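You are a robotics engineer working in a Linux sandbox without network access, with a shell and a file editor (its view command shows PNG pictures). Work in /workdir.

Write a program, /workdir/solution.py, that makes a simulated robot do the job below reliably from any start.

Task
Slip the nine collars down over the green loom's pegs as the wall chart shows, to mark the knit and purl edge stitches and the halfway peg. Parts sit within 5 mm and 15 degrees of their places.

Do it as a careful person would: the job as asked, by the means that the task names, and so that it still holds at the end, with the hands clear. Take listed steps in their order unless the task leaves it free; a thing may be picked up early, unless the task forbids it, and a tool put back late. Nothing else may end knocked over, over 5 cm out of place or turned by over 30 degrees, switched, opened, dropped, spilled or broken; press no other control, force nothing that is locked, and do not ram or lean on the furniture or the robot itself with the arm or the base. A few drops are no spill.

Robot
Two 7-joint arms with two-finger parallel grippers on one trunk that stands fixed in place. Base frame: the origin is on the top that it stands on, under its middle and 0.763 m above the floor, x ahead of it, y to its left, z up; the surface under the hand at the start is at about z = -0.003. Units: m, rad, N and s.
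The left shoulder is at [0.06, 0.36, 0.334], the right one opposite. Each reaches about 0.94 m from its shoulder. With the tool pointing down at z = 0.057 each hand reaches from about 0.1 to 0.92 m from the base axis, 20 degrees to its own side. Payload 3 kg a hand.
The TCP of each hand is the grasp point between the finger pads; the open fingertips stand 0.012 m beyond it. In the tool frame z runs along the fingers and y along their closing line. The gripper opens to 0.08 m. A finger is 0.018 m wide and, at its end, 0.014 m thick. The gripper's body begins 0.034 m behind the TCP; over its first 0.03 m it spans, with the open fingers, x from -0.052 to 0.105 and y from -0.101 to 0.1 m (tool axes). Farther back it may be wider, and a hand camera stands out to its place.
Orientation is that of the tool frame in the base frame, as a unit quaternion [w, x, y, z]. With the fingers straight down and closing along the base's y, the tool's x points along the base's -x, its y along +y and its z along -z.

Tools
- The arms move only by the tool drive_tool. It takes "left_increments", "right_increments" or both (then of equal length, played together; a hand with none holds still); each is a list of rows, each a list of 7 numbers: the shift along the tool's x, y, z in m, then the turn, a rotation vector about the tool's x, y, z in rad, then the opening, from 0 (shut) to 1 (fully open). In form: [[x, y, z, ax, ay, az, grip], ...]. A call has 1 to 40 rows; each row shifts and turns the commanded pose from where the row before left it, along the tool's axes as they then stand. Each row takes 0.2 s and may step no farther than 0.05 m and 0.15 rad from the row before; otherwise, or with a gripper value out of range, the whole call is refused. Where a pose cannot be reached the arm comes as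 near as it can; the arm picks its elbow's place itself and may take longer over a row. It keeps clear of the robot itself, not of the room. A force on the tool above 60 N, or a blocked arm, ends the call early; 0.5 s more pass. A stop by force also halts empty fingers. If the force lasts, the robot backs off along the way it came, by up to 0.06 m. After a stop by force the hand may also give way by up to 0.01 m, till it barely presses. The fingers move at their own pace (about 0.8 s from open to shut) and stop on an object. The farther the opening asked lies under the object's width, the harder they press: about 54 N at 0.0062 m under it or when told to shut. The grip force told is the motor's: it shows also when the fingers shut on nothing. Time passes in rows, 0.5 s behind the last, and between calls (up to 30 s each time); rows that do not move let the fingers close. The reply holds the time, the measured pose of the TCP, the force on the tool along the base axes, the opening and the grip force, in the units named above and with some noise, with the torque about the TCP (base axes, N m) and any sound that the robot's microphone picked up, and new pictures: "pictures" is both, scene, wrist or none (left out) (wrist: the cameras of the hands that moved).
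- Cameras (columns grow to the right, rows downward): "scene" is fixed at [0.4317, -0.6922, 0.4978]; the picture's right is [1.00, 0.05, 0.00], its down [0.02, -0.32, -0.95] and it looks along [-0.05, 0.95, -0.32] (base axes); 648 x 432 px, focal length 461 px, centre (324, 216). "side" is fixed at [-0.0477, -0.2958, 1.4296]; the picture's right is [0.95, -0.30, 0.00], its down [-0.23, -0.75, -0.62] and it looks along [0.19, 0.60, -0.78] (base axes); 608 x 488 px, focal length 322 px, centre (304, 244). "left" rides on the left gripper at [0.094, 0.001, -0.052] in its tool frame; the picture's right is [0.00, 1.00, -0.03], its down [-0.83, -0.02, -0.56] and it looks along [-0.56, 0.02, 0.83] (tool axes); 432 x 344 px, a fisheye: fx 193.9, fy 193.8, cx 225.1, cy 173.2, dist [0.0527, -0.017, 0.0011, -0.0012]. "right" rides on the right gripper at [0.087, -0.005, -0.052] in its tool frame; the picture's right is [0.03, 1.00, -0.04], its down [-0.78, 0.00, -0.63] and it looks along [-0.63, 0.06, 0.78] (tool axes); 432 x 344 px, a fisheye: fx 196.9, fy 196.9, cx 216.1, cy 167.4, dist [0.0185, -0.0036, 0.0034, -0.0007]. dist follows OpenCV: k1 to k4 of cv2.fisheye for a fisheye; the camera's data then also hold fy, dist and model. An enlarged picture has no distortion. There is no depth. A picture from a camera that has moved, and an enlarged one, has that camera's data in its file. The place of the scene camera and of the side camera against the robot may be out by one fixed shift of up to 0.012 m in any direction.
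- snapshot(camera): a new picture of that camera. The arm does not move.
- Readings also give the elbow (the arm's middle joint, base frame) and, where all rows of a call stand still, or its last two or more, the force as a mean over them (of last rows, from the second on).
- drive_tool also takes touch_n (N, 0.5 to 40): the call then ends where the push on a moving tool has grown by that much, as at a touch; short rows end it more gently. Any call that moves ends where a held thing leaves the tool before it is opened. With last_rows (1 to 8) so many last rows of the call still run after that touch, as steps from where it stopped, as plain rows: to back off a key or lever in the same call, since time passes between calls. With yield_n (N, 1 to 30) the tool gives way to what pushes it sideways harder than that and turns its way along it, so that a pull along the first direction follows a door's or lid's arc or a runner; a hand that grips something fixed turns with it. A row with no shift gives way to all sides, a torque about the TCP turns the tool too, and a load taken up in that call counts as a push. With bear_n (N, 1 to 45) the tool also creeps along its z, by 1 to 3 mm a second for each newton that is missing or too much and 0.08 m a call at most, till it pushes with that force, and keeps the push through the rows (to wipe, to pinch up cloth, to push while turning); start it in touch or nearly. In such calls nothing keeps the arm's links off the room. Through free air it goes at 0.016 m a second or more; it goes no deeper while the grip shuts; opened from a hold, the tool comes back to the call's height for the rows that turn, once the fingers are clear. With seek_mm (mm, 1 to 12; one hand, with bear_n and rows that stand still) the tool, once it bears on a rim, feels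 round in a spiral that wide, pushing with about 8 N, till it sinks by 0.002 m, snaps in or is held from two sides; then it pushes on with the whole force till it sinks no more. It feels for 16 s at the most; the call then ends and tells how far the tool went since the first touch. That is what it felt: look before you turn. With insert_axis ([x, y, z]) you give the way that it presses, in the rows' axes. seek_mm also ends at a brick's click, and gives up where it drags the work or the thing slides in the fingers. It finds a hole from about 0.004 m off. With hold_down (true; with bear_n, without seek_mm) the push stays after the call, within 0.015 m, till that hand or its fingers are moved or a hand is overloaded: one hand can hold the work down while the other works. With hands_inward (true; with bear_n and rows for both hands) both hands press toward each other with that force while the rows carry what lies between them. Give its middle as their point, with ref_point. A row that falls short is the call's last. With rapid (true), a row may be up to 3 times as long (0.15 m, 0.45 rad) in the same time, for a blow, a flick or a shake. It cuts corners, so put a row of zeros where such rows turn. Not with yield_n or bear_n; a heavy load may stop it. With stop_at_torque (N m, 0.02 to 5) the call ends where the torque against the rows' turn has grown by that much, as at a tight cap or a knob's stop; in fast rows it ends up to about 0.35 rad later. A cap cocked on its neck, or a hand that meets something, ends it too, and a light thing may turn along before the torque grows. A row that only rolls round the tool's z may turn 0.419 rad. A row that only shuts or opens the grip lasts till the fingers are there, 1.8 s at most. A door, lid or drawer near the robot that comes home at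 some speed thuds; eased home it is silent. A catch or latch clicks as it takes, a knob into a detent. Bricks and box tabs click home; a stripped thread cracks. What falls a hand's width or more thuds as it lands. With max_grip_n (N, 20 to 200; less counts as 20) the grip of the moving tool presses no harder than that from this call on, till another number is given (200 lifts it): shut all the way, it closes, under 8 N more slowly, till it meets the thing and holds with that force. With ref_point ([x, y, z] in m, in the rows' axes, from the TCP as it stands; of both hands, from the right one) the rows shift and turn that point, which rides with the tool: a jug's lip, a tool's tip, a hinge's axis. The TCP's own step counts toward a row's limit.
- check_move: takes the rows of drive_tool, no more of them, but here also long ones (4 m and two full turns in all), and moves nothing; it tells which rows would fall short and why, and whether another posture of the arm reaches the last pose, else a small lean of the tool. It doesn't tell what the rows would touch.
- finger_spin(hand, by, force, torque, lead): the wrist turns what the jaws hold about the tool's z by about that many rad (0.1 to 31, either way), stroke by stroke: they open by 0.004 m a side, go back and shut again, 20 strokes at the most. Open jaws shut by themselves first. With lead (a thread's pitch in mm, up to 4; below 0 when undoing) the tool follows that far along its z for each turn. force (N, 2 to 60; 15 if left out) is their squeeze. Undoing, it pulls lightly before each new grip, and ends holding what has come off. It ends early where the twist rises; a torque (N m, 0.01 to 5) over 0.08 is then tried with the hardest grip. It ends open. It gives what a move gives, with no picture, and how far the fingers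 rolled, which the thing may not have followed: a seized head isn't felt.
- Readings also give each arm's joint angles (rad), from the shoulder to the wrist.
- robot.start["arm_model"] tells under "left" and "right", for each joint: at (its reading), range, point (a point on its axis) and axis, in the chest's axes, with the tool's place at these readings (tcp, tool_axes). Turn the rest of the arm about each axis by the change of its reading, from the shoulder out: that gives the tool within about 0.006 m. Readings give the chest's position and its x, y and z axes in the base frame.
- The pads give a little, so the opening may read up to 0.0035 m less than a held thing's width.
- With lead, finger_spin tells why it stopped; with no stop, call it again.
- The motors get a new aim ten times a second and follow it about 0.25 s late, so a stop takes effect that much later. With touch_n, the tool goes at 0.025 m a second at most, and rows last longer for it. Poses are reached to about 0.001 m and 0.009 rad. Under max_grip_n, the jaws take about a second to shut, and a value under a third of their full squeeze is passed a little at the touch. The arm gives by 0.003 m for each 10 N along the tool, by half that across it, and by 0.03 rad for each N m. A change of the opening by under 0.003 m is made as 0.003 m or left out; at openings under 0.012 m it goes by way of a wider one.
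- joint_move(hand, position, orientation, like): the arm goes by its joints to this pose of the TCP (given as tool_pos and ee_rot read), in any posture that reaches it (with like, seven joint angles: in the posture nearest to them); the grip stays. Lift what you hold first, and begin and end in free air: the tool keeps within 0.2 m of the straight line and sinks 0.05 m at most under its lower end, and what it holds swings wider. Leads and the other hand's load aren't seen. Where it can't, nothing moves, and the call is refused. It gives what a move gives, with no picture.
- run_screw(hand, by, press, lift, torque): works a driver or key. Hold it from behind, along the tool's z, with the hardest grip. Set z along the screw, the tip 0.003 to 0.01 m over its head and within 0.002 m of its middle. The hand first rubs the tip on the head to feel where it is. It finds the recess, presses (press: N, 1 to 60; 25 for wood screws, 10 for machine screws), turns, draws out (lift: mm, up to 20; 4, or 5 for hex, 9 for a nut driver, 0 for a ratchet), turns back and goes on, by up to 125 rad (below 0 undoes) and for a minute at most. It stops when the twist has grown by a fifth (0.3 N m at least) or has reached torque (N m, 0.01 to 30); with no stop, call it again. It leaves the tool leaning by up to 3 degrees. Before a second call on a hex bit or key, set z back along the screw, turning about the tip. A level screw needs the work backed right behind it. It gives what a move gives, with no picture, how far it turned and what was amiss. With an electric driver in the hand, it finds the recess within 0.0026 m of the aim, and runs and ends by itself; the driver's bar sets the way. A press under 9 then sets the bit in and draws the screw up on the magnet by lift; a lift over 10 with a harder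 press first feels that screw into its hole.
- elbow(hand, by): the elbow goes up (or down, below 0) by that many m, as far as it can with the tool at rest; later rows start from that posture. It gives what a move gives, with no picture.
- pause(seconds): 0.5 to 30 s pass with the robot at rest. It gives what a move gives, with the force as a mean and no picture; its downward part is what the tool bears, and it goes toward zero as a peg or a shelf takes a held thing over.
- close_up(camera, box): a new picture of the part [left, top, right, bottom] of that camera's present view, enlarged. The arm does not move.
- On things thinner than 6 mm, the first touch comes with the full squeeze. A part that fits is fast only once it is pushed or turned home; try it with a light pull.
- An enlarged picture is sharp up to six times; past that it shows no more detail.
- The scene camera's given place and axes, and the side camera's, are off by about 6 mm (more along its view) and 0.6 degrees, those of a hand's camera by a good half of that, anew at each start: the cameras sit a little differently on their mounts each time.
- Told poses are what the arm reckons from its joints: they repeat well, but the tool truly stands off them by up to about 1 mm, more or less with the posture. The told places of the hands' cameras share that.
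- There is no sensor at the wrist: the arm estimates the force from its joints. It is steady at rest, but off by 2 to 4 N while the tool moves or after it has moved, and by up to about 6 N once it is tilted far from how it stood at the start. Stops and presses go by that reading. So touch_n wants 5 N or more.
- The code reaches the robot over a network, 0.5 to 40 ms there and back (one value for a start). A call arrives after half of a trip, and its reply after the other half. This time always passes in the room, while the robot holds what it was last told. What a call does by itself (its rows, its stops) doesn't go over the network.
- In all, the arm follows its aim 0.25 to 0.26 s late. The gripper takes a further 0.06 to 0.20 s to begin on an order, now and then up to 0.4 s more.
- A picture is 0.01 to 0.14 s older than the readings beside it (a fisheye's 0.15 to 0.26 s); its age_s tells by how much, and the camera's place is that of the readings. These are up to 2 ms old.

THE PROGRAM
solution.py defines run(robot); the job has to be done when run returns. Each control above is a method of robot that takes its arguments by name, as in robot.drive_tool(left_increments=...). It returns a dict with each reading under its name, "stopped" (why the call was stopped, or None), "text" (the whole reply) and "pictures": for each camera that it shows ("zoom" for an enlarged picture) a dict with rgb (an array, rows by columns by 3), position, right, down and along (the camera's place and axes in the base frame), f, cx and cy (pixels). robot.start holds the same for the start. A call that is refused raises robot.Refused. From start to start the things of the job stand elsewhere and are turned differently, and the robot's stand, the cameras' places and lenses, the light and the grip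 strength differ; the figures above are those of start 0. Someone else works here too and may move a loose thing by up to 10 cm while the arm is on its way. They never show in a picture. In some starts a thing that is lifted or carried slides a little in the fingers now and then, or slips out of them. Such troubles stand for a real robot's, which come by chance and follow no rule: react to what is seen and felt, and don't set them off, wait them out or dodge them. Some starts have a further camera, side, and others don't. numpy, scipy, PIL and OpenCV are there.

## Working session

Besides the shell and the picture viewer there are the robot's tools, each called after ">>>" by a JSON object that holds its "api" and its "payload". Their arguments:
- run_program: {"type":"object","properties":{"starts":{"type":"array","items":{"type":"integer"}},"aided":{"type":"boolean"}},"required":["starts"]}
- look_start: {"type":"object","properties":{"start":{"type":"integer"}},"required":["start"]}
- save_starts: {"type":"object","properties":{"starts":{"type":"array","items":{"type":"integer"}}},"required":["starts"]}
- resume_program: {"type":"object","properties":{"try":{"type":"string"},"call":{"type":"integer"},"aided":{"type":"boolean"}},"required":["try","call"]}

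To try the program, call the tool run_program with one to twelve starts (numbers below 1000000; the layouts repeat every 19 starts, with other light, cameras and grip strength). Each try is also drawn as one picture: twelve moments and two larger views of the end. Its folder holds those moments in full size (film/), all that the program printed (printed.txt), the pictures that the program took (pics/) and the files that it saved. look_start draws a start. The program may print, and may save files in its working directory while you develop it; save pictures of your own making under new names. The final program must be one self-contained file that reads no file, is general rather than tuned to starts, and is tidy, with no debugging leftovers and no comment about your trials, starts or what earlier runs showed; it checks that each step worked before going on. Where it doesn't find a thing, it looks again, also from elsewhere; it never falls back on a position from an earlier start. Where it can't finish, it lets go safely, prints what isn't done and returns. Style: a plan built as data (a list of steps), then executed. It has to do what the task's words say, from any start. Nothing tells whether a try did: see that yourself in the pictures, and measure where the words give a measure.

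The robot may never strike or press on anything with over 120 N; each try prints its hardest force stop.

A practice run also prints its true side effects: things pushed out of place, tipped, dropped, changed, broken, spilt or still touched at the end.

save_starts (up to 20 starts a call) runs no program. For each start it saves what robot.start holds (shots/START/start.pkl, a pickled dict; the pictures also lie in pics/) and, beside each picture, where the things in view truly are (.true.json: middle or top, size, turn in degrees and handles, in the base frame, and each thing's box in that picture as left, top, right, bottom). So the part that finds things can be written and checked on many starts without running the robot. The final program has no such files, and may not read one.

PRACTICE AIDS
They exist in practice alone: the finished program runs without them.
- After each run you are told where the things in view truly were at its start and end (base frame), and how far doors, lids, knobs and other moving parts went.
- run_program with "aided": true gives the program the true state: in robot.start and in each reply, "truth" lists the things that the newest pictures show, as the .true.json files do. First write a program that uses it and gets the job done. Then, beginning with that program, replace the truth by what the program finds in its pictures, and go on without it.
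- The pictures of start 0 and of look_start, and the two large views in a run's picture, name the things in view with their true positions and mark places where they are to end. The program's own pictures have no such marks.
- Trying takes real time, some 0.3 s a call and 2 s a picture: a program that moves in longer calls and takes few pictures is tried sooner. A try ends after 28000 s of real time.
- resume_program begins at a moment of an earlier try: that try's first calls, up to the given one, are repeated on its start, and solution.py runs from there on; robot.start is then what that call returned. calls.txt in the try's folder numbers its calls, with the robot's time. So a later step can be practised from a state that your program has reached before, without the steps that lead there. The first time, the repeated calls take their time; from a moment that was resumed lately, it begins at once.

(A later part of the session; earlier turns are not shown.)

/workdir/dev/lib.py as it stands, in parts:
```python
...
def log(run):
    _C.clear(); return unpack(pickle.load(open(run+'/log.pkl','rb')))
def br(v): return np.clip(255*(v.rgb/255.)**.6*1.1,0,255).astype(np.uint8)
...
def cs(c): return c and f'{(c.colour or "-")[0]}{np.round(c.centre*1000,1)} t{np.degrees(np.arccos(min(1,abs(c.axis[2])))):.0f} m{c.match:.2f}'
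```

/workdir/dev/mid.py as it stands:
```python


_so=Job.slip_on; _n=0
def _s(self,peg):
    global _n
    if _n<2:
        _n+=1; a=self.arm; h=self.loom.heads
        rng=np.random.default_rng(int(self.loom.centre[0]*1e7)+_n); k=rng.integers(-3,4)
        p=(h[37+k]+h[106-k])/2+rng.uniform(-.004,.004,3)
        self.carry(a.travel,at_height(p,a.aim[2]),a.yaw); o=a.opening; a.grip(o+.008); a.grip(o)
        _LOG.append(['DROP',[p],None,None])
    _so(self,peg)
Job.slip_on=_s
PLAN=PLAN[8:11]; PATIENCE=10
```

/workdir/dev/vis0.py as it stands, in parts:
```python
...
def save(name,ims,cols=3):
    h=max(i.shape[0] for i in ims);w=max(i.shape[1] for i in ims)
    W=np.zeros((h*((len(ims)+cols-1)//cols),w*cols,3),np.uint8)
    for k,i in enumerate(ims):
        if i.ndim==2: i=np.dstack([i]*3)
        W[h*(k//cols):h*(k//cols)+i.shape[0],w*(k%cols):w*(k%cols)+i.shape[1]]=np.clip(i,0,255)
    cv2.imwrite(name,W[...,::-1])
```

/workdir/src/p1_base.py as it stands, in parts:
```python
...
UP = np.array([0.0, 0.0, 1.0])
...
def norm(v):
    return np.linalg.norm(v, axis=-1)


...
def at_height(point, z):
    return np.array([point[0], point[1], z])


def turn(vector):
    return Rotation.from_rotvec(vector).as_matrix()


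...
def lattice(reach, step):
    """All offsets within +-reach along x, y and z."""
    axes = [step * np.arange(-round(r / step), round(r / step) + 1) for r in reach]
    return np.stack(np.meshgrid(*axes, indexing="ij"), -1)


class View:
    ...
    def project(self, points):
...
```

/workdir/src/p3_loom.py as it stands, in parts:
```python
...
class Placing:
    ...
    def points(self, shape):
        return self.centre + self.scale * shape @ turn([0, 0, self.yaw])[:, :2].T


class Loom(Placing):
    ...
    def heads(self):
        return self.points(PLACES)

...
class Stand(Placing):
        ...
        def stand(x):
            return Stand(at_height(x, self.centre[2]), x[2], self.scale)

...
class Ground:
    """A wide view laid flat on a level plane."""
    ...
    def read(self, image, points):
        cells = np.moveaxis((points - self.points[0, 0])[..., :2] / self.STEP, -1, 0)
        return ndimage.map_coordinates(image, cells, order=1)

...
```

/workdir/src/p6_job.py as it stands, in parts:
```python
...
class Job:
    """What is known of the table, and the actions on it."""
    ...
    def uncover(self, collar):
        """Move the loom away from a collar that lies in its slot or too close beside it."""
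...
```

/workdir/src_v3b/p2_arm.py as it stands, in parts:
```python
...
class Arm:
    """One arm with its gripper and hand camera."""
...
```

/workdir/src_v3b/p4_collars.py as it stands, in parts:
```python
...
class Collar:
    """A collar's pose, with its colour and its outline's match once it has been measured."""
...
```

>>> {"api": "run_program", "payload": {"starts": [2,9,10,16]}}

```text
start 2: the program ran to its end; ended at 35 s after 35 calls; force stops 0; side effects: none; picture: runs/056_start2/film.png
truly, at the start (base frame, m): serpentine knitting loom middle [0.354, 0.109, 0.015], turned -84.0 degrees; knit peg collar middle [0.204, 0.004, 0.014], turned 2.0 degrees; purl peg collar middle [0.208, 0.046, 0.014], turned 47.0 degrees; knit peg collar middle [0.25, -0.011, 0.014], turned 67.0 degrees; purl peg collar middle [0.224, -0.115, 0.014], turned 119.0 degrees; knit peg collar middle [0.232, -0.089, 0.014], turned -10.0 degrees; purl peg collar middle [0.202, -0.028, 0.014], turned 152.0 degrees; knit peg collar middle [0.254, -0.069, 0.014], turned -102.0 degrees; purl peg collar middle [0.223, -0.052, 0.014], turned -163.0 degrees; halfway peg collar middle [0.254, -0.044, 0.014], turned 111.0 degrees; leftover yarn middle [0.657, -0.312, 0.016]; bead jar lid middle [0.77, -0.143, 0.086], turned -54.0 degrees; spot key middle [0.511, -0.204, 0.01], slid to -0.0 (shut 0.0, open 0.001); lamp key middle [0.516, -0.183, 0.01], slid to -0.0 (shut 0.0, open 0.001); lamp remote middle [0.516, -0.178, 0.003], turned -103.0 degrees; bead jar middle [0.77, -0.143, 0.044], turned -54.0 degrees
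truly, at the end (base frame, m): serpentine knitting loom middle [0.354, 0.109, 0.015], turned -84.0 degrees; knit peg collar middle [0.204, 0.004, 0.014], turned 2.0 degrees; knit peg collar middle [0.25, -0.011, 0.014], turned 67.0 degrees; purl peg collar middle [0.224, -0.115, 0.014], turned 119.0 degrees; knit peg collar middle [0.232, -0.089, 0.014], turned -10.0 degrees; purl peg collar middle [0.202, -0.028, 0.014], turned 152.0 degrees; knit peg collar middle [0.254, -0.069, 0.014], turned -102.0 degrees; purl peg collar middle [0.223, -0.052, 0.014], turned -163.0 degrees; halfway peg collar middle [0.254, -0.044, 0.014], turned 111.0 degrees; crochet hook middle [0.589, 0.018, 0.0], turned -79.0 degrees; hook pot middle [0.696, 0.08, 0.041], turned -86.0 degrees; pencil middle [0.652, 0.144, 0.001], turned 15.0 degrees; crochet hook middle [0.625, 0.009, 0.001], turned -88.0 degrees; coil stitch marker middle [0.308, 0.016, 0.01], turned -84.0 degrees; pattern sheet middle [0.627, 0.309, -0.003], its own corners [[0.535, 0.4, -0.003], [0.572, 0.193, -0.003], [0.718, 0.219, -0.003], [0.681, 0.426, -0.003]], 100% lying open; notions dish middle [0.734, -0.031, 0.013], turned -84.0 degrees
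truly, parts that move: spot key slides from 0 (shut) to 1 (open) mm: -0 at the start, -0 to -0 on the way, -0 at the end; lamp key slides from 0 (shut) to 1 (open) mm: -0 at the start, -0 to -0 on the way, -0 at the end; yarn scale tare button slides from 0 (shut) to 2 (open) mm: -0 at the start, -0 to -0 on the way, -0 at the end

start 9: the program ran to its end; ended at 40 s after 36 calls; force stops 0; side effects: none; picture: runs/056_start9/film.png
truly, at the start (base frame, m): serpentine knitting loom middle [0.335, 0.245, 0.009], turned -81.0 degrees; knit peg collar middle [0.201, 0.142, 0.008], turned -64.0 degrees; purl peg collar middle [0.254, 0.071, 0.008], turned 17.0 degrees; knit peg collar middle [0.232, 0.145, 0.008], turned 128.0 degrees; purl peg collar middle [0.207, 0.054, 0.008], turned 156.0 degrees; knit peg collar middle [0.216, 0.079, 0.008], turned 124.0 degrees; purl peg collar middle [0.247, 0.105, 0.008], turned 112.0 degrees; knit peg collar middle [0.191, 0.198, 0.008], turned 121.0 degrees; purl peg collar middle [0.161, 0.162, -0.003], turned -78.0 degrees; halfway peg collar middle [0.19, 0.115, 0.008], turned 48.0 degrees; lamp key middle [0.472, -0.054, 0.004], slid to -0.0 (shut 0.0, open 0.001); bead jar lid middle [0.719, 0.003, 0.08], turned -82.0 degrees; lamp remote middle [0.475, -0.05, -0.003], turned -132.0 degrees; spot key middle [0.458, -0.07, 0.004], slid to -0.0 (shut 0.0, open 0.001); bead jar middle [0.719, 0.003, 0.037], turned -82.0 degrees; crochet hook middle [0.569, 0.191, -0.006], turned -82.0 degrees
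truly, at the end (base frame, m): serpentine knitting loom middle [0.335, 0.245, 0.009], turned -81.0 degrees; knit peg collar middle [0.201, 0.142, 0.008], turned -64.0 degrees; purl peg collar middle [0.254, 0.071, 0.008], turned 17.0 degrees; knit peg collar middle [0.232, 0.145, 0.008], turned 128.0 degrees; purl peg collar middle [0.207, 0.054, 0.008], turned 156.0 degrees; knit peg collar middle [0.216, 0.079, 0.008], turned 124.0 degrees; purl peg collar middle [0.247, 0.105, 0.008], turned 112.0 degrees; knit peg collar middle [0.191, 0.198, 0.008], turned 121.0 degrees; purl peg collar middle [0.161, 0.162, -0.003], turned -78.0 degrees; halfway peg collar middle [0.19, 0.115, 0.008], turned 48.0 degrees; crochet hook middle [0.569, 0.191, -0.006], turned -82.0 degrees; crochet hook middle [0.623, 0.176, -0.005], turned -92.0 degrees; hook pot middle [0.692, 0.242, 0.042], turned -78.0 degrees; pencil middle [0.598, 0.315, -0.005], turned 11.0 degrees; coil stitch marker middle [0.292, 0.146, 0.004], turned -81.0 degrees; bead jar lid middle [0.719, 0.003, 0.08], turned -82.0 degrees
truly, parts that move: lamp key slides from 0 (shut) to 1 (open) mm: -0 at the start, -0 to -0 on the way, -0 at the end; spot key slides from 0 (shut) to 1 (open) mm: -0 at the start, -0 to -0 on the way, -0 at the end

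start 10: the program ran to its end; ended at 34 s after 35 calls; force stops 0; side effects: none; picture: runs/056_start10/film.png
truly, at the start (base frame, m): serpentine knitting loom middle [0.364, 0.027, 0.014], turned -79.0 degrees; knit peg collar middle [0.247, -0.023, 0.013], turned 172.0 degrees; purl peg collar middle [0.247, -0.058, 0.013], turned 85.0 degrees; knit peg collar middle [0.275, -0.054, 0.013], turned 94.0 degrees; purl peg collar middle [0.217, -0.175, 0.0], turned 119.0 degrees; knit peg collar middle [0.253, -0.138, 0.013], turned 146.0 degrees; purl peg collar middle [0.279, -0.123, 0.013], turned 5.0 degrees; knit peg collar middle [0.254, -0.089, 0.013], turned -27.0 degrees; purl peg collar middle [0.262, -0.168, 0.013], turned -39.0 degrees; halfway peg collar middle [0.284, -0.153, 0.013], turned 8.0 degrees; ring stitch marker middle [0.357, -0.317, -0.004], turned -35.0 degrees; ring stitch marker middle [0.33, -0.311, -0.004], turned -28.0 degrees; knitted swatch middle [0.402, -0.44, 0.0], its own corners [[0.282, -0.368, 0.0], [0.322, -0.55, 0.001], [0.515, -0.509, 0.0], [0.475, -0.326, 0.0]], 100% lying open; coil stitch marker middle [0.292, -0.279, -0.004], turned -110.0 degrees; ring stitch marker middle [0.286, -0.344, -0.004], turned -93.0 degrees; oval stitch marker middle [0.279, -0.282, -0.004], turned -81.0 degrees
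truly, at the end (base frame, m): serpentine knitting loom middle [0.364, 0.027, 0.014], turned -79.0 degrees; knit peg collar middle [0.247, -0.023, 0.013], turned 172.0 degrees; purl peg collar middle [0.247, -0.058, 0.013], turned 85.0 degrees; knit peg collar middle [0.275, -0.054, 0.013], turned 94.0 degrees; purl peg collar middle [0.217, -0.175, 0.0], turned 119.0 degrees; knit peg collar middle [0.253, -0.138, 0.013], turned 146.0 degrees; purl peg collar middle [0.279, -0.123, 0.013], turned 5.0 degrees; knit peg collar middle [0.254, -0.089, 0.013], turned -27.0 degrees; purl peg collar middle [0.262, -0.168, 0.013], turned -39.0 degrees; halfway peg collar middle [0.284, -0.153, 0.013], turned 8.0 degrees; crochet hook middle [0.555, -0.005, -0.002], turned -61.0 degrees; pencil middle [0.616, 0.105, -0.001], turned 21.0 degrees; hook pot middle [0.727, 0.073, 0.047], turned -116.0 degrees; crochet hook middle [0.66, -0.095, 0.0], turned -101.0 degrees; coil stitch marker middle [0.324, -0.073, 0.008], turned -79.0 degrees; pattern sheet middle [0.61, 0.249, -0.004], its own corners [[0.511, 0.33, -0.004], [0.567, 0.128, -0.004], [0.71, 0.167, -0.004], [0.653, 0.37, -0.004]], 100% lying open

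start 16: the program ran to its end; ended at 35 s after 35 calls; force stops 0; side effects: none; picture: runs/056_start16/film.png
truly, at the start (base frame, m): serpentine knitting loom middle [0.416, 0.029, 0.012], turned -96.0 degrees; knit peg collar middle [0.242, -0.026, 0.011], turned 166.0 degrees; purl peg collar middle [0.238, -0.05, 0.011], turned 119.0 degrees; knit peg collar middle [0.206, -0.067, 0.0], turned -14.0 degrees; purl peg collar middle [0.252, -0.083, 0.011], turned -173.0 degrees; knit peg collar middle [0.248, -0.142, 0.011], turned -143.0 degrees; knit peg collar middle [0.276, -0.037, 0.011], turned -128.0 degrees; purl peg collar middle [0.239, -0.11, 0.011], turned 22.0 degrees; halfway peg collar middle [0.279, -0.113, 0.011], turned 142.0 degrees; bead jar lid middle [0.697, -0.313, 0.085], turned -96.0 degrees; spot key middle [0.515, -0.318, 0.009], slid to -0.0 (shut 0.0, open 0.001); lamp key middle [0.51, -0.296, 0.009], slid to -0.0 (shut 0.0, open 0.001); lamp remote middle [0.508, -0.292, 0.002], turned -78.0 degrees; bead jar middle [0.697, -0.313, 0.043], turned -96.0 degrees; crochet hook middle [0.571, -0.159, -0.001], turned -85.0 degrees; leftover yarn middle [0.645, -0.491, 0.015]
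truly, at the end (base frame, m): serpentine knitting loom middle [0.416, 0.029, 0.012], turned -96.0 degrees; knit peg collar middle [0.242, -0.026, 0.011], turned 166.0 degrees; purl peg collar middle [0.238, -0.05, 0.011], turned 119.0 degrees; knit peg collar middle [0.206, -0.067, 0.0], turned -14.0 degrees; purl peg collar middle [0.252, -0.083, 0.011], turned -173.0 degrees; knit peg collar middle [0.248, -0.142, 0.011], turned -143.0 degrees; purl peg collar middle [0.219, 0.013, 0.0], turned -21.0 degrees; knit peg collar middle [0.276, -0.037, 0.011], turned -128.0 degrees; purl peg collar middle [0.239, -0.11, 0.011], turned 22.0 degrees; halfway peg collar middle [0.279, -0.113, 0.011], turned 142.0 degrees; hook pot middle [0.714, -0.094, 0.042], turned -119.0 degrees; pencil middle [0.688, -0.026, 0.0], turned 9.0 degrees; crochet hook middle [0.634, -0.14, 0.0], turned -101.0 degrees; crochet hook middle [0.571, -0.159, -0.001], turned -85.0 degrees; pattern sheet middle [0.702, 0.152, -0.004], its own corners [[0.633, 0.26, -0.004], [0.624, 0.05, -0.004], [0.771, 0.043, -0.004], [0.781, 0.253, -0.004]], 100% lying open; notions dish middle [0.717, -0.205, 0.012], turned -102.0 degrees
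truly, parts that move: spot key slides from 0 (shut) to 1 (open) mm: -0 at the start, -0 to -0 on the way, -0 at the end; lamp key slides from 0 (shut) to 1 (open) mm: -0 at the start, -0 to -0 on the way, -0 at the end
```

```bash
cd /workdir/dev && cat > uv.py <<'E'
from lib import *
from PIL import Image
tiles=[]
for run in sorted(glob.glob('/workdir/runs/056*')):
    L=log(run); view=[e for e in L if e[0]=='SNAP'][-1][1][0]; loom,stand,loose,tz,sh=[e for e in L if e[0]=='JOB'][0][1]
    class A:
        shoulder=np.array(sh); strain=Arm.strain; bearing=Arm.bearing
        def travel(s,*a): pass
        def vantage(s,*a,**k): return [()]
        def snapshot(s): return view
    j=Job.__new__(Job); j.arm=A(); j.arms=[j.arm]; j.use=lambda a:0; j.loom,j.stand,j.loose,j.table_z,j.aside,j.setbacks=loom,stand,loose,tz,np.zeros(3),0
    got=[]; j.move_loom=got.append
    g=Ground(view,tz); im=view.read(br(view).astype(float),view.project(g.points)); im[~g.seen]*=.5
    body=KDTree(loom.body[:,:2]); d=body.query(g.points[...,:2])[0]; m=g.seen&(g.room==0)&(abs(d-.06)<.035); im[m]=im[m]*.6+[100,0,0]
    im=cv2.resize(im.astype(np.uint8),None,fx=2,fy=2)
    out=[]
    for k in (33,35,37,39,41,2,65):
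        p=(loom.heads[k]+loom.heads[143-k if 9<k<60 else 137-k if k<9 else 136-k])/2
        try: j.uncover(Collar(at_height(p,tz+.004),UP,1)); out.append(np.round(got[-1][:2]*1000))
        except Failed: out.append(None); continue
        if k==37:
            for q in (loom.rails+got[-1]-g.points[0,0])[:,:2]/g.STEP*2: cv2.circle(im,(int(q[1]),int(q[0])),1,(0,0,255),-1)
    print(run[-8:],*out)
    tiles.append(im[::-1,::-1][100:560,110:770])
Image.fromarray(np.vstack([np.hstack(tiles[i:i+2]) for i in range(0,len(tiles),2)])).save('/workdir/v/a.png')
E
python3 uv.py
```

```text
_start10 [20. 32.] [ 8. 44.] [ 36. -52.] [52. 60.] [20. 36.] [32. 28.] [36. 20.]
_start16 [-32. -16.] [12. 36.] [-12.  56.] [-28. -44.] [-28. -24.] [-36.   0.] [-36.   0.]
6_start2 [24. 28.] [24. 52.] [-24.  56.] [-12. -44.] [24. 28.] [36. 24.] [36. 24.]
6_start9 [32. 24.] [20. 52.] [-20.  60.] [52. 24.] [32. 24.] [36. 16.] [36. 16.]
```

View /workdir/v/a.png

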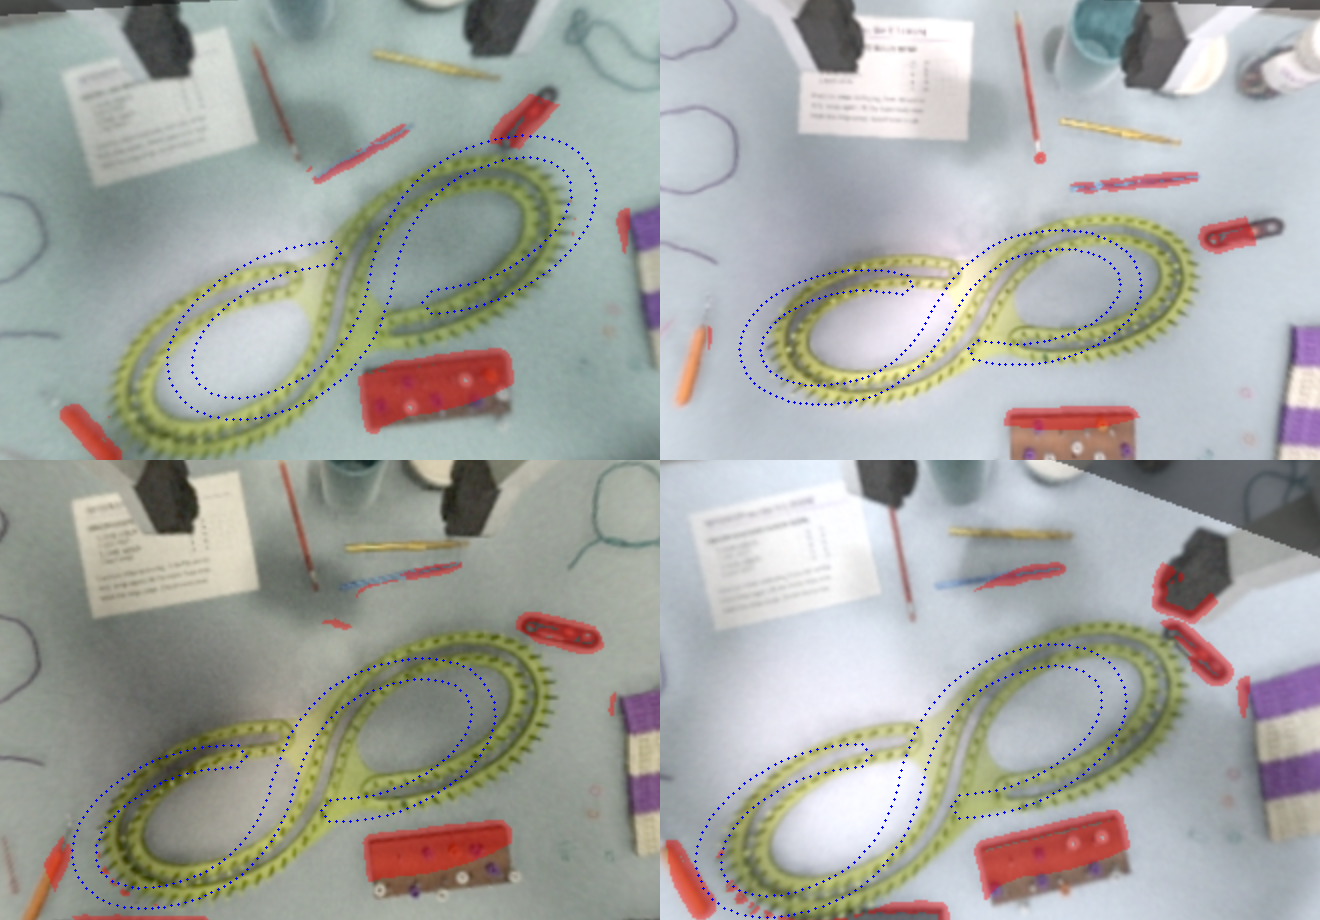

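```bash
cd /workdir; cat src/p*.py dev/wrap.py dev/mid.py > solution.py
```

```text
(no output)
```

>>> {"api": "run_program", "payload": {"starts": [2,9,10,16,124,7]}}

```text
start 2: the program ran to its end; ended at 2315 s after 1652 calls; force stops 0; side effects: none; picture: runs/057_start2/film.png
truly, at the start (base frame, m): serpentine knitting loom middle [0.354, 0.109, 0.015], turned -84.0 degrees; knit peg collar middle [0.204, 0.004, 0.014], turned 2.0 degrees; purl peg collar middle [0.208, 0.046, 0.014], turned 47.0 degrees; knit peg collar middle [0.25, -0.011, 0.014], turned 67.0 degrees; purl peg collar middle [0.224, -0.115, 0.014], turned 119.0 degrees; knit peg collar middle [0.232, -0.089, 0.014], turned -10.0 degrees; purl peg collar middle [0.202, -0.028, 0.014], turned 152.0 degrees; knit peg collar middle [0.254, -0.069, 0.014], turned -102.0 degrees; purl peg collar middle [0.223, -0.052, 0.014], turned -163.0 degrees; halfway peg collar middle [0.254, -0.044, 0.014], turned 111.0 degrees; leftover yarn middle [0.657, -0.312, 0.016]; bead jar lid middle [0.77, -0.143, 0.086], turned -54.0 degrees; spot key middle [0.511, -0.204, 0.01], slid to -0.0 (shut 0.0, open 0.001); lamp key middle [0.516, -0.183, 0.01], slid to -0.0 (shut 0.0, open 0.001); lamp remote middle [0.516, -0.178, 0.003], turned -103.0 degrees; bead jar middle [0.77, -0.143, 0.044], turned -54.0 degrees
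truly, at the end (base frame, m): serpentine knitting loom middle [0.352, 0.107, 0.015], turned -84.0 degrees; knit peg collar middle [0.204, 0.004, 0.014], turned 2.0 degrees; purl peg collar middle [0.208, 0.046, 0.014], turned 47.0 degrees; knit peg collar middle [0.249, -0.011, 0.014], turned 74.0 degrees; purl peg collar middle [0.225, -0.115, 0.014], turned 119.0 degrees; knit peg collar middle [0.232, -0.089, 0.014], turned -10.0 degrees; purl peg collar middle [0.202, -0.028, 0.014], turned 152.0 degrees; knit peg collar middle [0.254, -0.069, 0.014], turned -101.0 degrees; purl peg collar middle [0.223, -0.052, 0.014], turned -163.0 degrees; halfway peg collar middle [0.4, 0.164, 0.012], turned -115.0 degrees; crochet hook middle [0.589, 0.018, 0.0], turned -79.0 degrees; crochet hook middle [0.625, 0.009, 0.001], turned -88.0 degrees; pencil middle [0.652, 0.144, 0.001], turned 15.0 degrees; hook pot middle [0.696, 0.08, 0.041], turned -86.0 degrees; collar stand middle [0.236, -0.03, 0.009], turned -83.0 degrees; pattern sheet middle [0.627, 0.309, -0.003], its own corners [[0.535, 0.4, -0.003], [0.572, 0.193, -0.003], [0.718, 0.219, -0.003], [0.681, 0.426, -0.003]], 100% lying open
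truly, parts that move: spot key slides from 0 (shut) to 1 (open) mm: -0 at the start, -0 to -0 on the way, -0 at the end; lamp key slides from 0 (shut) to 1 (open) mm: -0 at the start, -0 to -0 on the way, -0 at the end; yarn scale tare button slides from 0 (shut) to 2 (open) mm: -0 at the start, -0 to -0 on the way, -0 at the end; count key slides from 0 (shut) to 1 (open) mm: -0 at the start, -0 to -0 on the way, -0 at the end; winder spindle turns from 0 (shut) to 360 (open) degrees: 0 at the start, 0 to 0 on the way, 0 at the end
Setback (halfway collar on peg 69): the collar has moved between the fingers
Setback (halfway collar on peg 69): there is no room to move the loom away from the collar
Setback (halfway collar on peg 69): there is no room to move the loom away from the collar
Setback (halfway collar on peg 69): there is no room to move the loom away from the collar
Setback (halfway collar on peg 69): there is no room to move the loom away from the collar
Setback (halfway collar on peg 69): the fingers do not feel the collar
Setback (halfway collar on peg 69): there is no room to move the loom away from the collar
Setback (halfway collar on peg 69): there is no room to move the loom away from the collar
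Setback (halfway collar on peg 69): the loom had to be moved away from the collar
Setback (halfway collar on peg 69): the collar does not show between the fingers
Setback (halfway collar on peg 69): the loom had to be moved away from the collar
All nine collars are down on their pegs.

start 9: the program ran to its end; ended at 2255 s after 1497 calls; force stops 0; side effects: none; picture: runs/057_start9/film.png
truly, at the start (base frame, m): serpentine knitting loom middle [0.335, 0.245, 0.009], turned -81.0 degrees; knit peg collar middle [0.201, 0.142, 0.008], turned -64.0 degrees; purl peg collar middle [0.254, 0.071, 0.008], turned 17.0 degrees; knit peg collar middle [0.232, 0.145, 0.008], turned 128.0 degrees; purl peg collar middle [0.207, 0.054, 0.008], turned 156.0 degrees; knit peg collar middle [0.216, 0.079, 0.008], turned 124.0 degrees; purl peg collar middle [0.247, 0.105, 0.008], turned 112.0 degrees; knit peg collar middle [0.191, 0.198, 0.008], turned 121.0 degrees; purl peg collar middle [0.161, 0.162, -0.003], turned -78.0 degrees; halfway peg collar middle [0.19, 0.115, 0.008], turned 48.0 degrees; lamp key middle [0.472, -0.054, 0.004], slid to -0.0 (shut 0.0, open 0.001); bead jar lid middle [0.719, 0.003, 0.08], turned -82.0 degrees; lamp remote middle [0.475, -0.05, -0.003], turned -132.0 degrees; spot key middle [0.458, -0.07, 0.004], slid to -0.0 (shut 0.0, open 0.001); bead jar middle [0.719, 0.003, 0.037], turned -82.0 degrees; crochet hook middle [0.569, 0.191, -0.006], turned -82.0 degrees
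truly, at the end (base frame, m): serpentine knitting loom middle [0.337, 0.243, 0.009], turned -81.0 degrees; knit peg collar middle [0.201, 0.142, 0.008], turned -63.0 degrees; purl peg collar middle [0.255, 0.071, 0.008], turned 17.0 degrees; knit peg collar middle [0.232, 0.145, 0.008], turned 128.0 degrees; purl peg collar middle [0.207, 0.054, 0.008], turned 156.0 degrees; knit peg collar middle [0.216, 0.079, 0.008], turned 124.0 degrees; purl peg collar middle [0.247, 0.105, 0.008], turned 112.0 degrees; knit peg collar middle [0.191, 0.198, 0.008], turned 121.0 degrees; purl peg collar middle [0.161, 0.162, -0.003], turned -78.0 degrees; halfway peg collar middle [0.384, 0.304, 0.007], turned -19.0 degrees; crochet hook middle [0.569, 0.191, -0.006], turned -82.0 degrees; lamp remote middle [0.475, -0.05, -0.003], turned -133.0 degrees; spot key middle [0.456, -0.07, 0.004], slid to -0.0 (shut 0.0, open 0.001); crochet hook middle [0.623, 0.176, -0.005], turned -92.0 degrees; collar stand middle [0.22, 0.125, 0.003], turned -77.0 degrees; pencil middle [0.598, 0.315, -0.005], turned 11.0 degrees
truly, parts that move: lamp key slides from 0 (shut) to 1 (open) mm: -0 at the start, -0 to -0 on the way, -0 at the end; spot key slides from 0 (shut) to 1 (open) mm: -0 at the start, -0 to -0 on the way, -0 at the end; yarn scale tare button slides from 0 (shut) to 2 (open) mm: -0 at the start, -0 to -0 on the way, -0 at the end; reset key slides from 0 (shut) to 1 (open) mm: -0 at the start, -0 to -0 on the way, -0 at the end; count key slides from 0 (shut) to 1 (open) mm: -0 at the start, -0 to -0 on the way, -0 at the end; winder spindle turns from 0 (shut) to 360 (open) degrees: 0 at the start, 0 to 0 on the way, 0 at the end; winder crank turns from 0 (shut) to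 360 (open) degrees: 0 at the start, 0 to 0 on the way, 0 at the end
Setback (halfway collar on peg 69): the collar does not show between the fingers
Setback (halfway collar on peg 69): the loom had to be moved away from the collar
Setback (halfway collar on peg 69): the fingers met something beside the collar
Setback (halfway collar on peg 69): the fingers met something beside the collar
Setback (halfway collar on peg 69): the loom had to be moved away from the collar
Setback (halfway collar on peg 69): the fingers met something beside the collar
Setback (halfway collar on peg 69): the loom had to be moved away from the collar
Setback (halfway collar on peg 69): the right collar does not show on pegs [69]
Setback (halfway collar on peg 69): the fingers do not feel the collar
Setback (halfway collar on peg 69): the loom had to be moved away from the collar
Setback (check of the halfway peg): the loom's pegs are not where they were expected
Not done: check of the halfway peg

start 10: the program ran to its end; ended at 765 s after 586 calls; force stops 0; side effects: none; picture: runs/057_start10/film.png
truly, at the start (base frame, m): serpentine knitting loom middle [0.364, 0.027, 0.014], turned -79.0 degrees; knit peg collar middle [0.247, -0.023, 0.013], turned 172.0 degrees; purl peg collar middle [0.247, -0.058, 0.013], turned 85.0 degrees; knit peg collar middle [0.275, -0.054, 0.013], turned 94.0 degrees; purl peg collar middle [0.217, -0.175, 0.0], turned 119.0 degrees; knit peg collar middle [0.253, -0.138, 0.013], turned 146.0 degrees; purl peg collar middle [0.279, -0.123, 0.013], turned 5.0 degrees; knit peg collar middle [0.254, -0.089, 0.013], turned -27.0 degrees; purl peg collar middle [0.262, -0.168, 0.013], turned -39.0 degrees; halfway peg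 collar middle [0.284, -0.153, 0.013], turned 8.0 degrees; ring stitch marker middle [0.357, -0.317, -0.004], turned -35.0 degrees; ring stitch marker middle [0.33, -0.311, -0.004], turned -28.0 degrees; knitted swatch middle [0.402, -0.44, 0.0], its own corners [[0.282, -0.368, 0.0], [0.322, -0.55, 0.001], [0.515, -0.509, 0.0], [0.475, -0.326, 0.0]], 100% lying open; coil stitch marker middle [0.292, -0.279, -0.004], turned -110.0 degrees; ring stitch marker middle [0.286, -0.344, -0.004], turned -93.0 degrees; oval stitch marker middle [0.279, -0.282, -0.004], turned -81.0 degrees
truly, at the end (base frame, m): serpentine knitting loom middle [0.36, 0.03, 0.014], turned -80.0 degrees; knit peg collar middle [0.247, -0.023, 0.013], turned 172.0 degrees; purl peg collar middle [0.247, -0.058, 0.013], turned 85.0 degrees; knit peg collar middle [0.275, -0.054, 0.013], turned 94.0 degrees; purl peg collar middle [0.217, -0.175, 0.0], turned 119.0 degrees; knit peg collar middle [0.253, -0.138, 0.013], turned 146.0 degrees; purl peg collar middle [0.279, -0.123, 0.013], turned 5.0 degrees; knit peg collar middle [0.254, -0.089, 0.013], turned -27.0 degrees; purl peg collar middle [0.262, -0.168, 0.013], turned -39.0 degrees; halfway peg collar middle [0.406, 0.092, 0.011], turned 85.0 degrees; crochet hook middle [0.554, -0.005, -0.002], turned -61.0 degrees; pencil middle [0.616, 0.105, -0.001], turned 21.0 degrees; pattern sheet middle [0.61, 0.249, -0.004], its own corners [[0.511, 0.33, -0.004], [0.567, 0.128, -0.004], [0.71, 0.167, -0.004], [0.653, 0.37, -0.004]], 100% lying open; hook pot middle [0.727, 0.073, 0.047], turned -116.0 degrees; collar stand middle [0.258, -0.094, 0.008], turned -83.0 degrees; crochet hook middle [0.66, -0.095, 0.0], turned -101.0 degrees
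truly, parts that move: yarn scale tare button slides from 0 (shut) to 2 (open) mm: -0 at the start, -0 to -0 on the way, -0 at the end
Setback (halfway collar on peg 69): the collar does not show between the fingers
Setback (halfway collar on peg 69): the loom had to be moved away from the collar
Setback (halfway collar on peg 69): the fingers met something beside the collar
Setback (halfway collar on peg 69): the collar has moved between the fingers
All nine collars are down on their pegs.

start 16: the program ran to its end; ended at 508 s after 412 calls; force stops 0; side effects: none; picture: runs/057_start16/film.png
truly, at the start (base frame, m): serpentine knitting loom middle [0.416, 0.029, 0.012], turned -96.0 degrees; knit peg collar middle [0.242, -0.026, 0.011], turned 166.0 degrees; purl peg collar middle [0.238, -0.05, 0.011], turned 119.0 degrees; knit peg collar middle [0.206, -0.067, 0.0], turned -14.0 degrees; purl peg collar middle [0.252, -0.083, 0.011], turned -173.0 degrees; knit peg collar middle [0.248, -0.142, 0.011], turned -143.0 degrees; knit peg collar middle [0.276, -0.037, 0.011], turned -128.0 degrees; purl peg collar middle [0.239, -0.11, 0.011], turned 22.0 degrees; halfway peg collar middle [0.279, -0.113, 0.011], turned 142.0 degrees; bead jar lid middle [0.697, -0.313, 0.085], turned -96.0 degrees; spot key middle [0.515, -0.318, 0.009], slid to -0.0 (shut 0.0, open 0.001); lamp key middle [0.51, -0.296, 0.009], slid to -0.0 (shut 0.0, open 0.001); lamp remote middle [0.508, -0.292, 0.002], turned -78.0 degrees; bead jar middle [0.697, -0.313, 0.043], turned -96.0 degrees; crochet hook middle [0.571, -0.159, -0.001], turned -85.0 degrees; leftover yarn middle [0.645, -0.491, 0.015]
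truly, at the end (base frame, m): serpentine knitting loom middle [0.415, 0.028, 0.012], turned -96.0 degrees; knit peg collar middle [0.242, -0.026, 0.011], turned 166.0 degrees; purl peg collar middle [0.238, -0.05, 0.011], turned 119.0 degrees; knit peg collar middle [0.206, -0.067, 0.0], turned -14.0 degrees; purl peg collar middle [0.252, -0.083, 0.011], turned -173.0 degrees; knit peg collar middle [0.248, -0.142, 0.011], turned -143.0 degrees; purl peg collar middle [0.219, 0.013, 0.0], turned -21.0 degrees; knit peg collar middle [0.276, -0.037, 0.011], turned -128.0 degrees; purl peg collar middle [0.239, -0.11, 0.011], turned 22.0 degrees; halfway peg collar middle [0.468, 0.068, 0.01], turned -11.0 degrees; pattern sheet middle [0.702, 0.152, -0.004], its own corners [[0.633, 0.26, -0.004], [0.624, 0.05, -0.004], [0.771, 0.043, -0.004], [0.781, 0.253, -0.004]], 100% lying open; collar stand middle [0.253, -0.08, 0.007], turned -89.0 degrees; loom hook middle [0.368, 0.384, 0.002], turned -15.0 degrees; pencil middle [0.688, -0.026, 0.0], turned 9.0 degrees; crochet hook middle [0.571, -0.159, -0.001], turned -85.0 degrees; crochet hook middle [0.634, -0.14, 0.0], turned -101.0 degrees
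truly, parts that move: spot key slides from 0 (shut) to 1 (open) mm: -0 at the start, -0 to -0 on the way, -0 at the end; lamp key slides from 0 (shut) to 1 (open) mm: -0 at the start, -0 to -0 on the way, -0 at the end; notions box lid turns from 0 (shut) to 115 (open) degrees: -0 at the start, -0 to -0 on the way, -0 at the end; count key slides from 0 (shut) to 1 (open) mm: -0 at the start, -0 to -0 on the way, -0 at the end
Setback (halfway collar on peg 69): the collar has moved between the fingers
Setback (halfway collar on peg 69): the collar does not show between the fingers
All nine collars are down on their pegs.

start 124: the program ran to its end; ended at 1701 s after 1515 calls; force stops 0; side effects: none; picture: runs/057_start124/film.png
truly, at the start (base frame, m): serpentine knitting loom middle [0.364, 0.027, 0.014], turned -79.0 degrees; purl peg collar middle [0.262, -0.168, 0.013], turned -39.0 degrees; halfway peg collar middle [0.284, -0.153, 0.013], turned 8.0 degrees; hook pot middle [0.727, 0.073, 0.047], turned -116.0 degrees; pencil middle [0.616, 0.105, -0.001], turned 21.0 degrees; crochet hook middle [0.555, -0.005, -0.002], turned -61.0 degrees; knitted swatch middle [0.402, -0.44, 0.0], its own corners [[0.282, -0.368, 0.0], [0.322, -0.55, 0.001], [0.515, -0.509, 0.0], [0.475, -0.326, 0.0]], 100% lying open; pattern sheet middle [0.61, 0.249, -0.004], its own corners [[0.511, 0.33, -0.004], [0.567, 0.128, -0.004], [0.71, 0.167, -0.004], [0.653, 0.37, -0.004]], 100% lying open; crochet hook middle [0.66, -0.095, 0.0], turned -101.0 degrees; leftover yarn middle [0.685, -0.372, 0.014]; yarn cake middle [0.649, -0.591, 0.025], turned 157.0 degrees; notions dish middle [0.769, -0.092, 0.011], turned -88.0 degrees; ring stitch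 marker middle [0.357, -0.317, -0.004], turned -35.0 degrees; ring stitch marker middle [0.33, -0.311, -0.004], turned -28.0 degrees; winder spindle middle [0.784, -0.527, 0.076], turned to 0.0 degrees (shut 0.0, open 360.0); yarn scale middle [0.411, -0.655, 0.004], turned -87.0 degrees
truly, at the end (base frame, m): serpentine knitting loom middle [0.364, 0.027, 0.014], turned -79.0 degrees; knit peg collar middle [0.248, -0.023, 0.013], turned 172.0 degrees; purl peg collar middle [0.247, -0.059, 0.013], turned 85.0 degrees; purl peg collar middle [0.217, -0.175, 0.0], turned 119.0 degrees; knit peg collar middle [0.254, -0.138, 0.013], turned 146.0 degrees; purl peg collar middle [0.279, -0.123, 0.013], turned 6.0 degrees; knit peg collar middle [0.255, -0.09, 0.013], turned -26.0 degrees; purl peg collar middle [0.263, -0.168, 0.013], turned -39.0 degrees; halfway peg collar middle [0.354, 0.031, 0.001], turned -16.0 degrees; crochet hook middle [0.555, -0.005, -0.002], turned -61.0 degrees; pencil middle [0.616, 0.105, -0.001], turned 21.0 degrees; pattern sheet middle [0.61, 0.249, -0.004], its own corners [[0.511, 0.33, -0.004], [0.567, 0.128, -0.004], [0.71, 0.167, -0.004], [0.653, 0.37, -0.004]], 100% lying open; hook pot middle [0.727, 0.073, 0.047], turned -116.0 degrees; collar stand middle [0.259, -0.094, 0.008], turned -83.0 degrees; crochet hook middle [0.66, -0.095, 0.0], turned -101.0 degrees; loom hook middle [0.215, 0.351, 0.001], turned 43.0 degrees
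truly, parts that move: winder spindle turns from 0 (shut) to 360 (open) degrees: 0 at the start, 0 to 0 on the way, 0 at the end; lamp key slides from 0 (shut) to 1 (open) mm: -0 at the start, -0 to -0 on the way, -0 at the end; spot key slides from 0 (shut) to 1 (open) mm: -0 at the start, -0 to -0 on the way, -0 at the end; yarn scale tare button slides from 0 (shut) to 2 (open) mm: -0 at the start, -0 to -0 on the way, -0 at the end; count key slides from 0 (shut) to 1 (open) mm: -0 at the start, -0 to -0 on the way, -0 at the end
Setback (halfway collar on peg 69): the collar has moved between the fingers
Setback (halfway collar on peg 69): the fingers do not feel the collar
Setback (halfway collar on peg 69): there is no room to move the loom away from the collar
Setback (halfway collar on peg 69): there is no room to move the loom away from the collar
Setback (halfway collar on peg 69): there is no room to move the loom away from the collar
Setback (halfway collar on peg 69): there is no room to move the loom away from the collar
Setback (halfway collar on peg 69): there is no room to move the loom away from the collar
Setback (halfway collar on peg 69): there is no room to move the loom away from the collar
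Setback (halfway collar on peg 69): there is no room to move the loom away from the collar
Setback (halfway collar on peg 69): there is no room to move the loom away from the collar
Setback (halfway collar on peg 69): there is no room to move the loom away from the collar
Setback (halfway collar on peg 69): there is no room to move the loom away from the collar
Not done: halfway collar on peg 69

start 7: the program ran to its end; ended at 1481 s after 1135 calls; force stops 0; side effects: none; picture: runs/057_start7/film.png
truly, at the start (base frame, m): serpentine knitting loom middle [0.352, 0.186, 0.013], turned -87.0 degrees; knit peg collar middle [0.227, 0.13, 0.012], turned -97.0 degrees; purl peg collar middle [0.26, 0.031, 0.012], turned 153.0 degrees; knit peg collar middle [0.242, 0.016, 0.012], turned -95.0 degrees; purl peg collar middle [0.181, 0.125, 0.001], turned 98.0 degrees; knit peg collar middle [0.228, 0.043, 0.012], turned -179.0 degrees; purl peg collar middle [0.182, 0.151, 0.001], turned 32.0 degrees; knit peg collar middle [0.265, 0.091, 0.012], turned 155.0 degrees; purl peg collar middle [0.227, 0.097, 0.012], turned -146.0 degrees; halfway peg collar middle [0.236, 0.071, 0.012], turned -100.0 degrees; bead jar lid middle [0.7, -0.075, 0.086], turned -95.0 degrees; bead jar middle [0.7, -0.075, 0.043], turned -95.0 degrees; notions dish middle [0.704, 0.028, 0.013], turned -118.0 degrees; hook pot middle [0.712, 0.159, 0.046], turned -78.0 degrees; crochet hook middle [0.617, 0.074, 0.001], turned -91.0 degrees; crochet hook middle [0.583, 0.057, 0.0], turned -86.0 degrees
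truly, at the end (base frame, m): serpentine knitting loom middle [0.351, 0.184, 0.013], turned -86.0 degrees; knit peg collar middle [0.227, 0.13, 0.012], turned -97.0 degrees; purl peg collar middle [0.26, 0.031, 0.012], turned 153.0 degrees; knit peg collar middle [0.242, 0.016, 0.012], turned -95.0 degrees; purl peg collar middle [0.181, 0.125, 0.001], turned 98.0 degrees; knit peg collar middle [0.228, 0.043, 0.012], turned -179.0 degrees; purl peg collar middle [0.182, 0.151, 0.001], turned 32.0 degrees; knit peg collar middle [0.265, 0.091, 0.012], turned 155.0 degrees; purl peg collar middle [0.227, 0.097, 0.012], turned -146.0 degrees; halfway peg collar middle [0.397, 0.234, 0.011], turned 157.0 degrees; crochet hook middle [0.583, 0.057, 0.0], turned -86.0 degrees; crochet hook middle [0.617, 0.074, 0.001], turned -91.0 degrees; collar stand middle [0.24, 0.075, 0.008], turned -84.0 degrees; pencil middle [0.65, 0.247, 0.001], turned 0.0 degrees; lamp remote middle [0.489, -0.127, 0.003], turned -96.0 degrees; lamp key middle [0.489, -0.132, 0.01], slid to -0.0 (shut 0.0, open 0.001)
truly, parts that move: lamp key slides from 0 (shut) to 1 (open) mm: -0 at the start, -0 to -0 on the way, -0 at the end; spot key slides from 0 (shut) to 1 (open) mm: -0 at the start, -0 to -0 on the way, -0 at the end; reset key slides from 0 (shut) to 1 (open) mm: -0 at the start, -0 to -0 on the way, -0 at the end; count key slides from 0 (shut) to 1 (open) mm: -0 at the start, -0 to -0 on the way, -0 at the end; yarn scale tare button slides from 0 (shut) to 2 (open) mm: -0 at the start, -0 to -0 on the way, -0 at the end
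Setback (halfway collar on peg 69): the collar does not show between the fingers
Setback (halfway collar on peg 69): the collar does not show between the fingers
Setback (halfway collar on peg 69): there is no room to move the loom away from the collar
Setback (halfway collar on peg 69): the fingers do not feel the collar
Setback (halfway collar on peg 69): there is no room to move the loom away from the collar
Setback (halfway collar on peg 69): the loom had to be moved away from the collar
Setback (halfway collar on peg 69): the loom had to be moved away from the collar
All nine collars are down on their pegs.
```

```bash
cd /workdir/dev && python3 brief.py ../runs/057_start{9,7} | grep -v "survey $" | cut -c1-170; python3 - <<'E'
from lib import *
for run in ['057_start2','057_start124','057_start7','057_start9','057_start10']:
    L=log('/workdir/runs/'+run); print(run); k=0
    for i,(n,a,r,x) in enumerate(L):
        if n=='find_stand': loom,stand=a[1],r; first=True
        if n=='measure_collar' and r and first and k<3:
            first=False; k+=1
            body=KDTree(loom.body[:,:2]); P=lattice([.1,.1,0],.004).reshape(-1,3); P=P[norm(P)<.1]
            fr=body.query((r.centre-P)[:,:2])[0]; ro=np.array([body.query((stand.top-s)[:,:2])[0].min() for s in P])
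            best=lambda m: np.round(P[m][norm(P[m]).argmin()][:2]*1000) if m.any() else None
            print(' ',i,cs(r),'rel',np.round(((r.centre-loom.centre)@turn([0,0,loom.yaw]))[:2]*1000),'d',round(body.query(r.centre[:2])[0]*1000),'s',round(loom.scale,2),best(fr>.022),best((fr>.022)&(ro>.011)),best((fr>.018)&(ro>.010)))
E
```

```text
== ../runs/057_start9 (217, 260)
14 o (190,115,8) mer3.9 lo0.4,-0 g11.2:11.8/2 mh-.1,.0,.92 g11.2:10.8/0! DROP [314.78 250.84] >69 [F] mh3.2,.6,.37 DOWN0.0 lo0.3,-0 
27 survey (none37) (none62) 
68 MOVE [72. 12.  0.] lo0.4,1 g29.0:34.3/27! lo0.4,-0/27N 
97 oL (314,248,-4) mer3.8 [F] lo0.1,6 STOP  the force on the tool c 
115 oL (314,247,-4) mer1.7 [F] lo1.3,6 STOP  the force on the tool c 
156 MOVE [0.32 0.34 0.  ] lo0.4,-0 g29.0:34.3/27! lo0.6,-1/27N 
184 oL (313,247,-3) mer3.7 [F] lo0.3,6 STOP  the force on the tool c 
198 MOVE [-71.63 -11.54  -0.  ] lo0.7,-1 g29.1:34.3/27! lo0.5,-1/27N loom2.5 
240 MOVE [55.79 56.48  0.  ] loom1.5 lo0.3,-0 g29.1:34.3/27! lo0.2,-0/27N 
269 oL (312,247,-3) mer0.4 lo0.5,0 g11.2:11.5/1 DOWN0.84 lo0.7,-1/2N loom2.2 
284 o (294,160,-5) mer4.0 lo1.0,1 g11.2:11.5/2 mh.0,.0,.99 g11.2:11.5/0! DROP [369.9  306.32] >69 mh1.9,-.1,.47 dr1.4 lo0.4,-0   
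321 oL (369,306,1) mer-18.9 lo0.6,0 g9.3:9.6/0! g9.0:8.9/0! g9.2:9.7/1 DOWN0.0 lo0.3,-1 (none341) 
354 oL (367,305,-2) mer-18.8 [F] lo0.7,0 g9.3:9.3/0! g9.0:8.7/0! g9.2:9.2/0! g8.6:8.5/0! 
400 MOVE [  -0.2 -112.1    0. ] lo0.6,-1 g29.0:34.3/26! lo0.5,-0/26N 
428 oL (367,304,-4) mer1.0 lo0.0,0 g11.2:11.4/1 DOWN0.84 lo0.5,-1/1N 
440 oL (298,-8,-4) mer3.7 lo0.0,-1 g11.2:11.8/2 DOWN0.84 lo0.4,-1/3N 
455 o (294,-7,-5) mer4.0 lo0.3,-0 g11.2:11.4/2 mh.5,.0,.98 >69 mh.4,.0,.99 dr0.7 lo0.2,0/4N  5:0.4 
471 MOVE [-56.37  56.68  -0.  ] loom2.7 lo0.1,0 g29.1:34.3/26! lo0.3,0/26N loom4.3 
== ../runs/057_start7 (228, 211)
14 o (236,71,12) mer-0.6 lo0.3,1 g9.9:10.4/2 mh.2,.1,.84 g9.9:10.4/0! DROP [385.81 174.54] >69 [F] mh3.6,.6,.35 DOWN0.0 lo0.3,1 
40 oL (384,174,6) mer-21.1 lo0.3,0 g8.2:8.4/5 DOWN0.84 lo0.5,1/6N 
55 o (233,-53,1) mer4.0 lo0.4,1 g9.9:10.4/2 mh.6,.0,.98 g9.9:10.4/0! DROP [337.64 193.93] >69 [F] mh3.9,.6,.40 DOWN0.0 lo0.3,0 
125 oL (336,189,3) mer-20.8 [F] lo0.5,1 g8.2:7.8/0! g7.8:7.8/0! g8.0:7.5/0! g7.4:7.2/0! 
136 survey (none153) 
207 MOVE [64. 28.  0.] lo0.5,0 g25.9:31.0/44! lo1.0,-0/43N 
230 MOVE [-63.48 -28.84  -0.  ] lo0.5,-0 g25.9:30.7/33! lo0.6,1/34N 
280 MOVE [56.61 48.15  0.  ] lo0.4,1 g25.9:31.3/44! lo0.3,1/44N 
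307 oL (337,189,2) mer-0.7 lo0.3,1 g6.1:6.4/6! g12.1:12.5/0 g5.7:6.1/6 DOWN0.0 lo0.2,0/5N 
321 oL (290,220,1) mer3.7 lo0.4,-1 g9.9:9.6/2 DOWN0.84 lo0.2,0/3N 
335 o (236,204,1) mer4.0 lo0.8,-1 g9.9:9.6/3 mh.2,.0,.91 >69 mh.2,.0,.92 dr0.7 lo0.4,0/9N  3:0.4 1:0.5 
351 MOVE [-55.89 -47.68  -0.  ] lo0.5,1 g25.9:31.3/44! lo0.7,0/44N 
057_start2
  9 o[254.4 -43.6  12.1] t2 m0.75 rel [ 141. -116.] d 65 s 1.03 [0. 0.] [0. 0.] [0. 0.]
  37 o[389.3  98.1   2. ] t88 m0.72 rel [14. 34.] d 13 s 1.03 [ 4. 40.] [ 4. 40.] [ 4. 36.]
  68 o[389.9  97.4   1.8] t87 m0.67 rel [14. 34.] d 13 s 1.03 [ 4. 40.] [ 4. 40.] [ 4. 36.]
057_start124
  9 o[ 284.1 -153.4   11.8] t3 m0.62 rel [ 163. -112.] d 62 s 1.07 [0. 0.] [0. 0.] [0. 0.]
  37 o[353.5  30.6   2.5] t89 m0.63 rel [ -6. -10.] d 14 s 1.07 [ 24. -48.] [ 28. -48.] [ 20. -44.]
  60 o[354.   30.4   1.1] t84 m0.41 rel [ -5. -10.] d 14 s 1.07 [ 24. -48.] [ 32. -48.] [ 24. -44.]
057_start7
  9 o[236.2  70.8  12.1] t2 m0.72 rel [ 108. -123.] d 73 s 0.95 [0. 0.] [0. 0.] [0. 0.]
  37 o[384.5 173.9   6. ] t45 m0.36 rel [14. 32.] d 12 s 0.95 [ 4. 40.] [ 4. 40.] [ 4. 36.]
  78 o[337.  189.5   1. ] t89 m0.52 rel [ -5. -15.] d 12 s 0.95 [  8. -48.] [  8. -48.] [  8. -44.]
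057_start9
  9 o[190.1 115.    8. ] t2 m0.70 rel [ 106. -163.] d 106 s 1.07 [0. 0.] [0. 0.] [0. 0.]
  43 o[314.8 250.2  -0.6] t41 m0.49 rel [ -9. -19.] d 14 s 1.06 [ 16. -44.] [ 16. -44.] [ 16. -40.]
  94 o[314.4 248.   -3.6] t88 m0.78 rel [ -6. -92.] d 23 s 1.07 [0. 0.] [0. 0.] [0. 0.]
057_start10
  9 o[ 284.3 -153.5   12.6] t2 m0.57 rel [ 163. -112.] d 62 s 1.07 [0. 0.] [0. 0.] [0. 0.]
  37 o[420.4  11.3   0.6] t87 m0.68 rel [25. 52.] d 14 s 1.07 [12. 36.] [12. 36.] [12. 32.]
  80 o[419.7  10.6   0.8] t88 m0.73 rel [74. -6.] d 22 s 1.07 [0. 0.] [0. 0.] [0. 0.]
```

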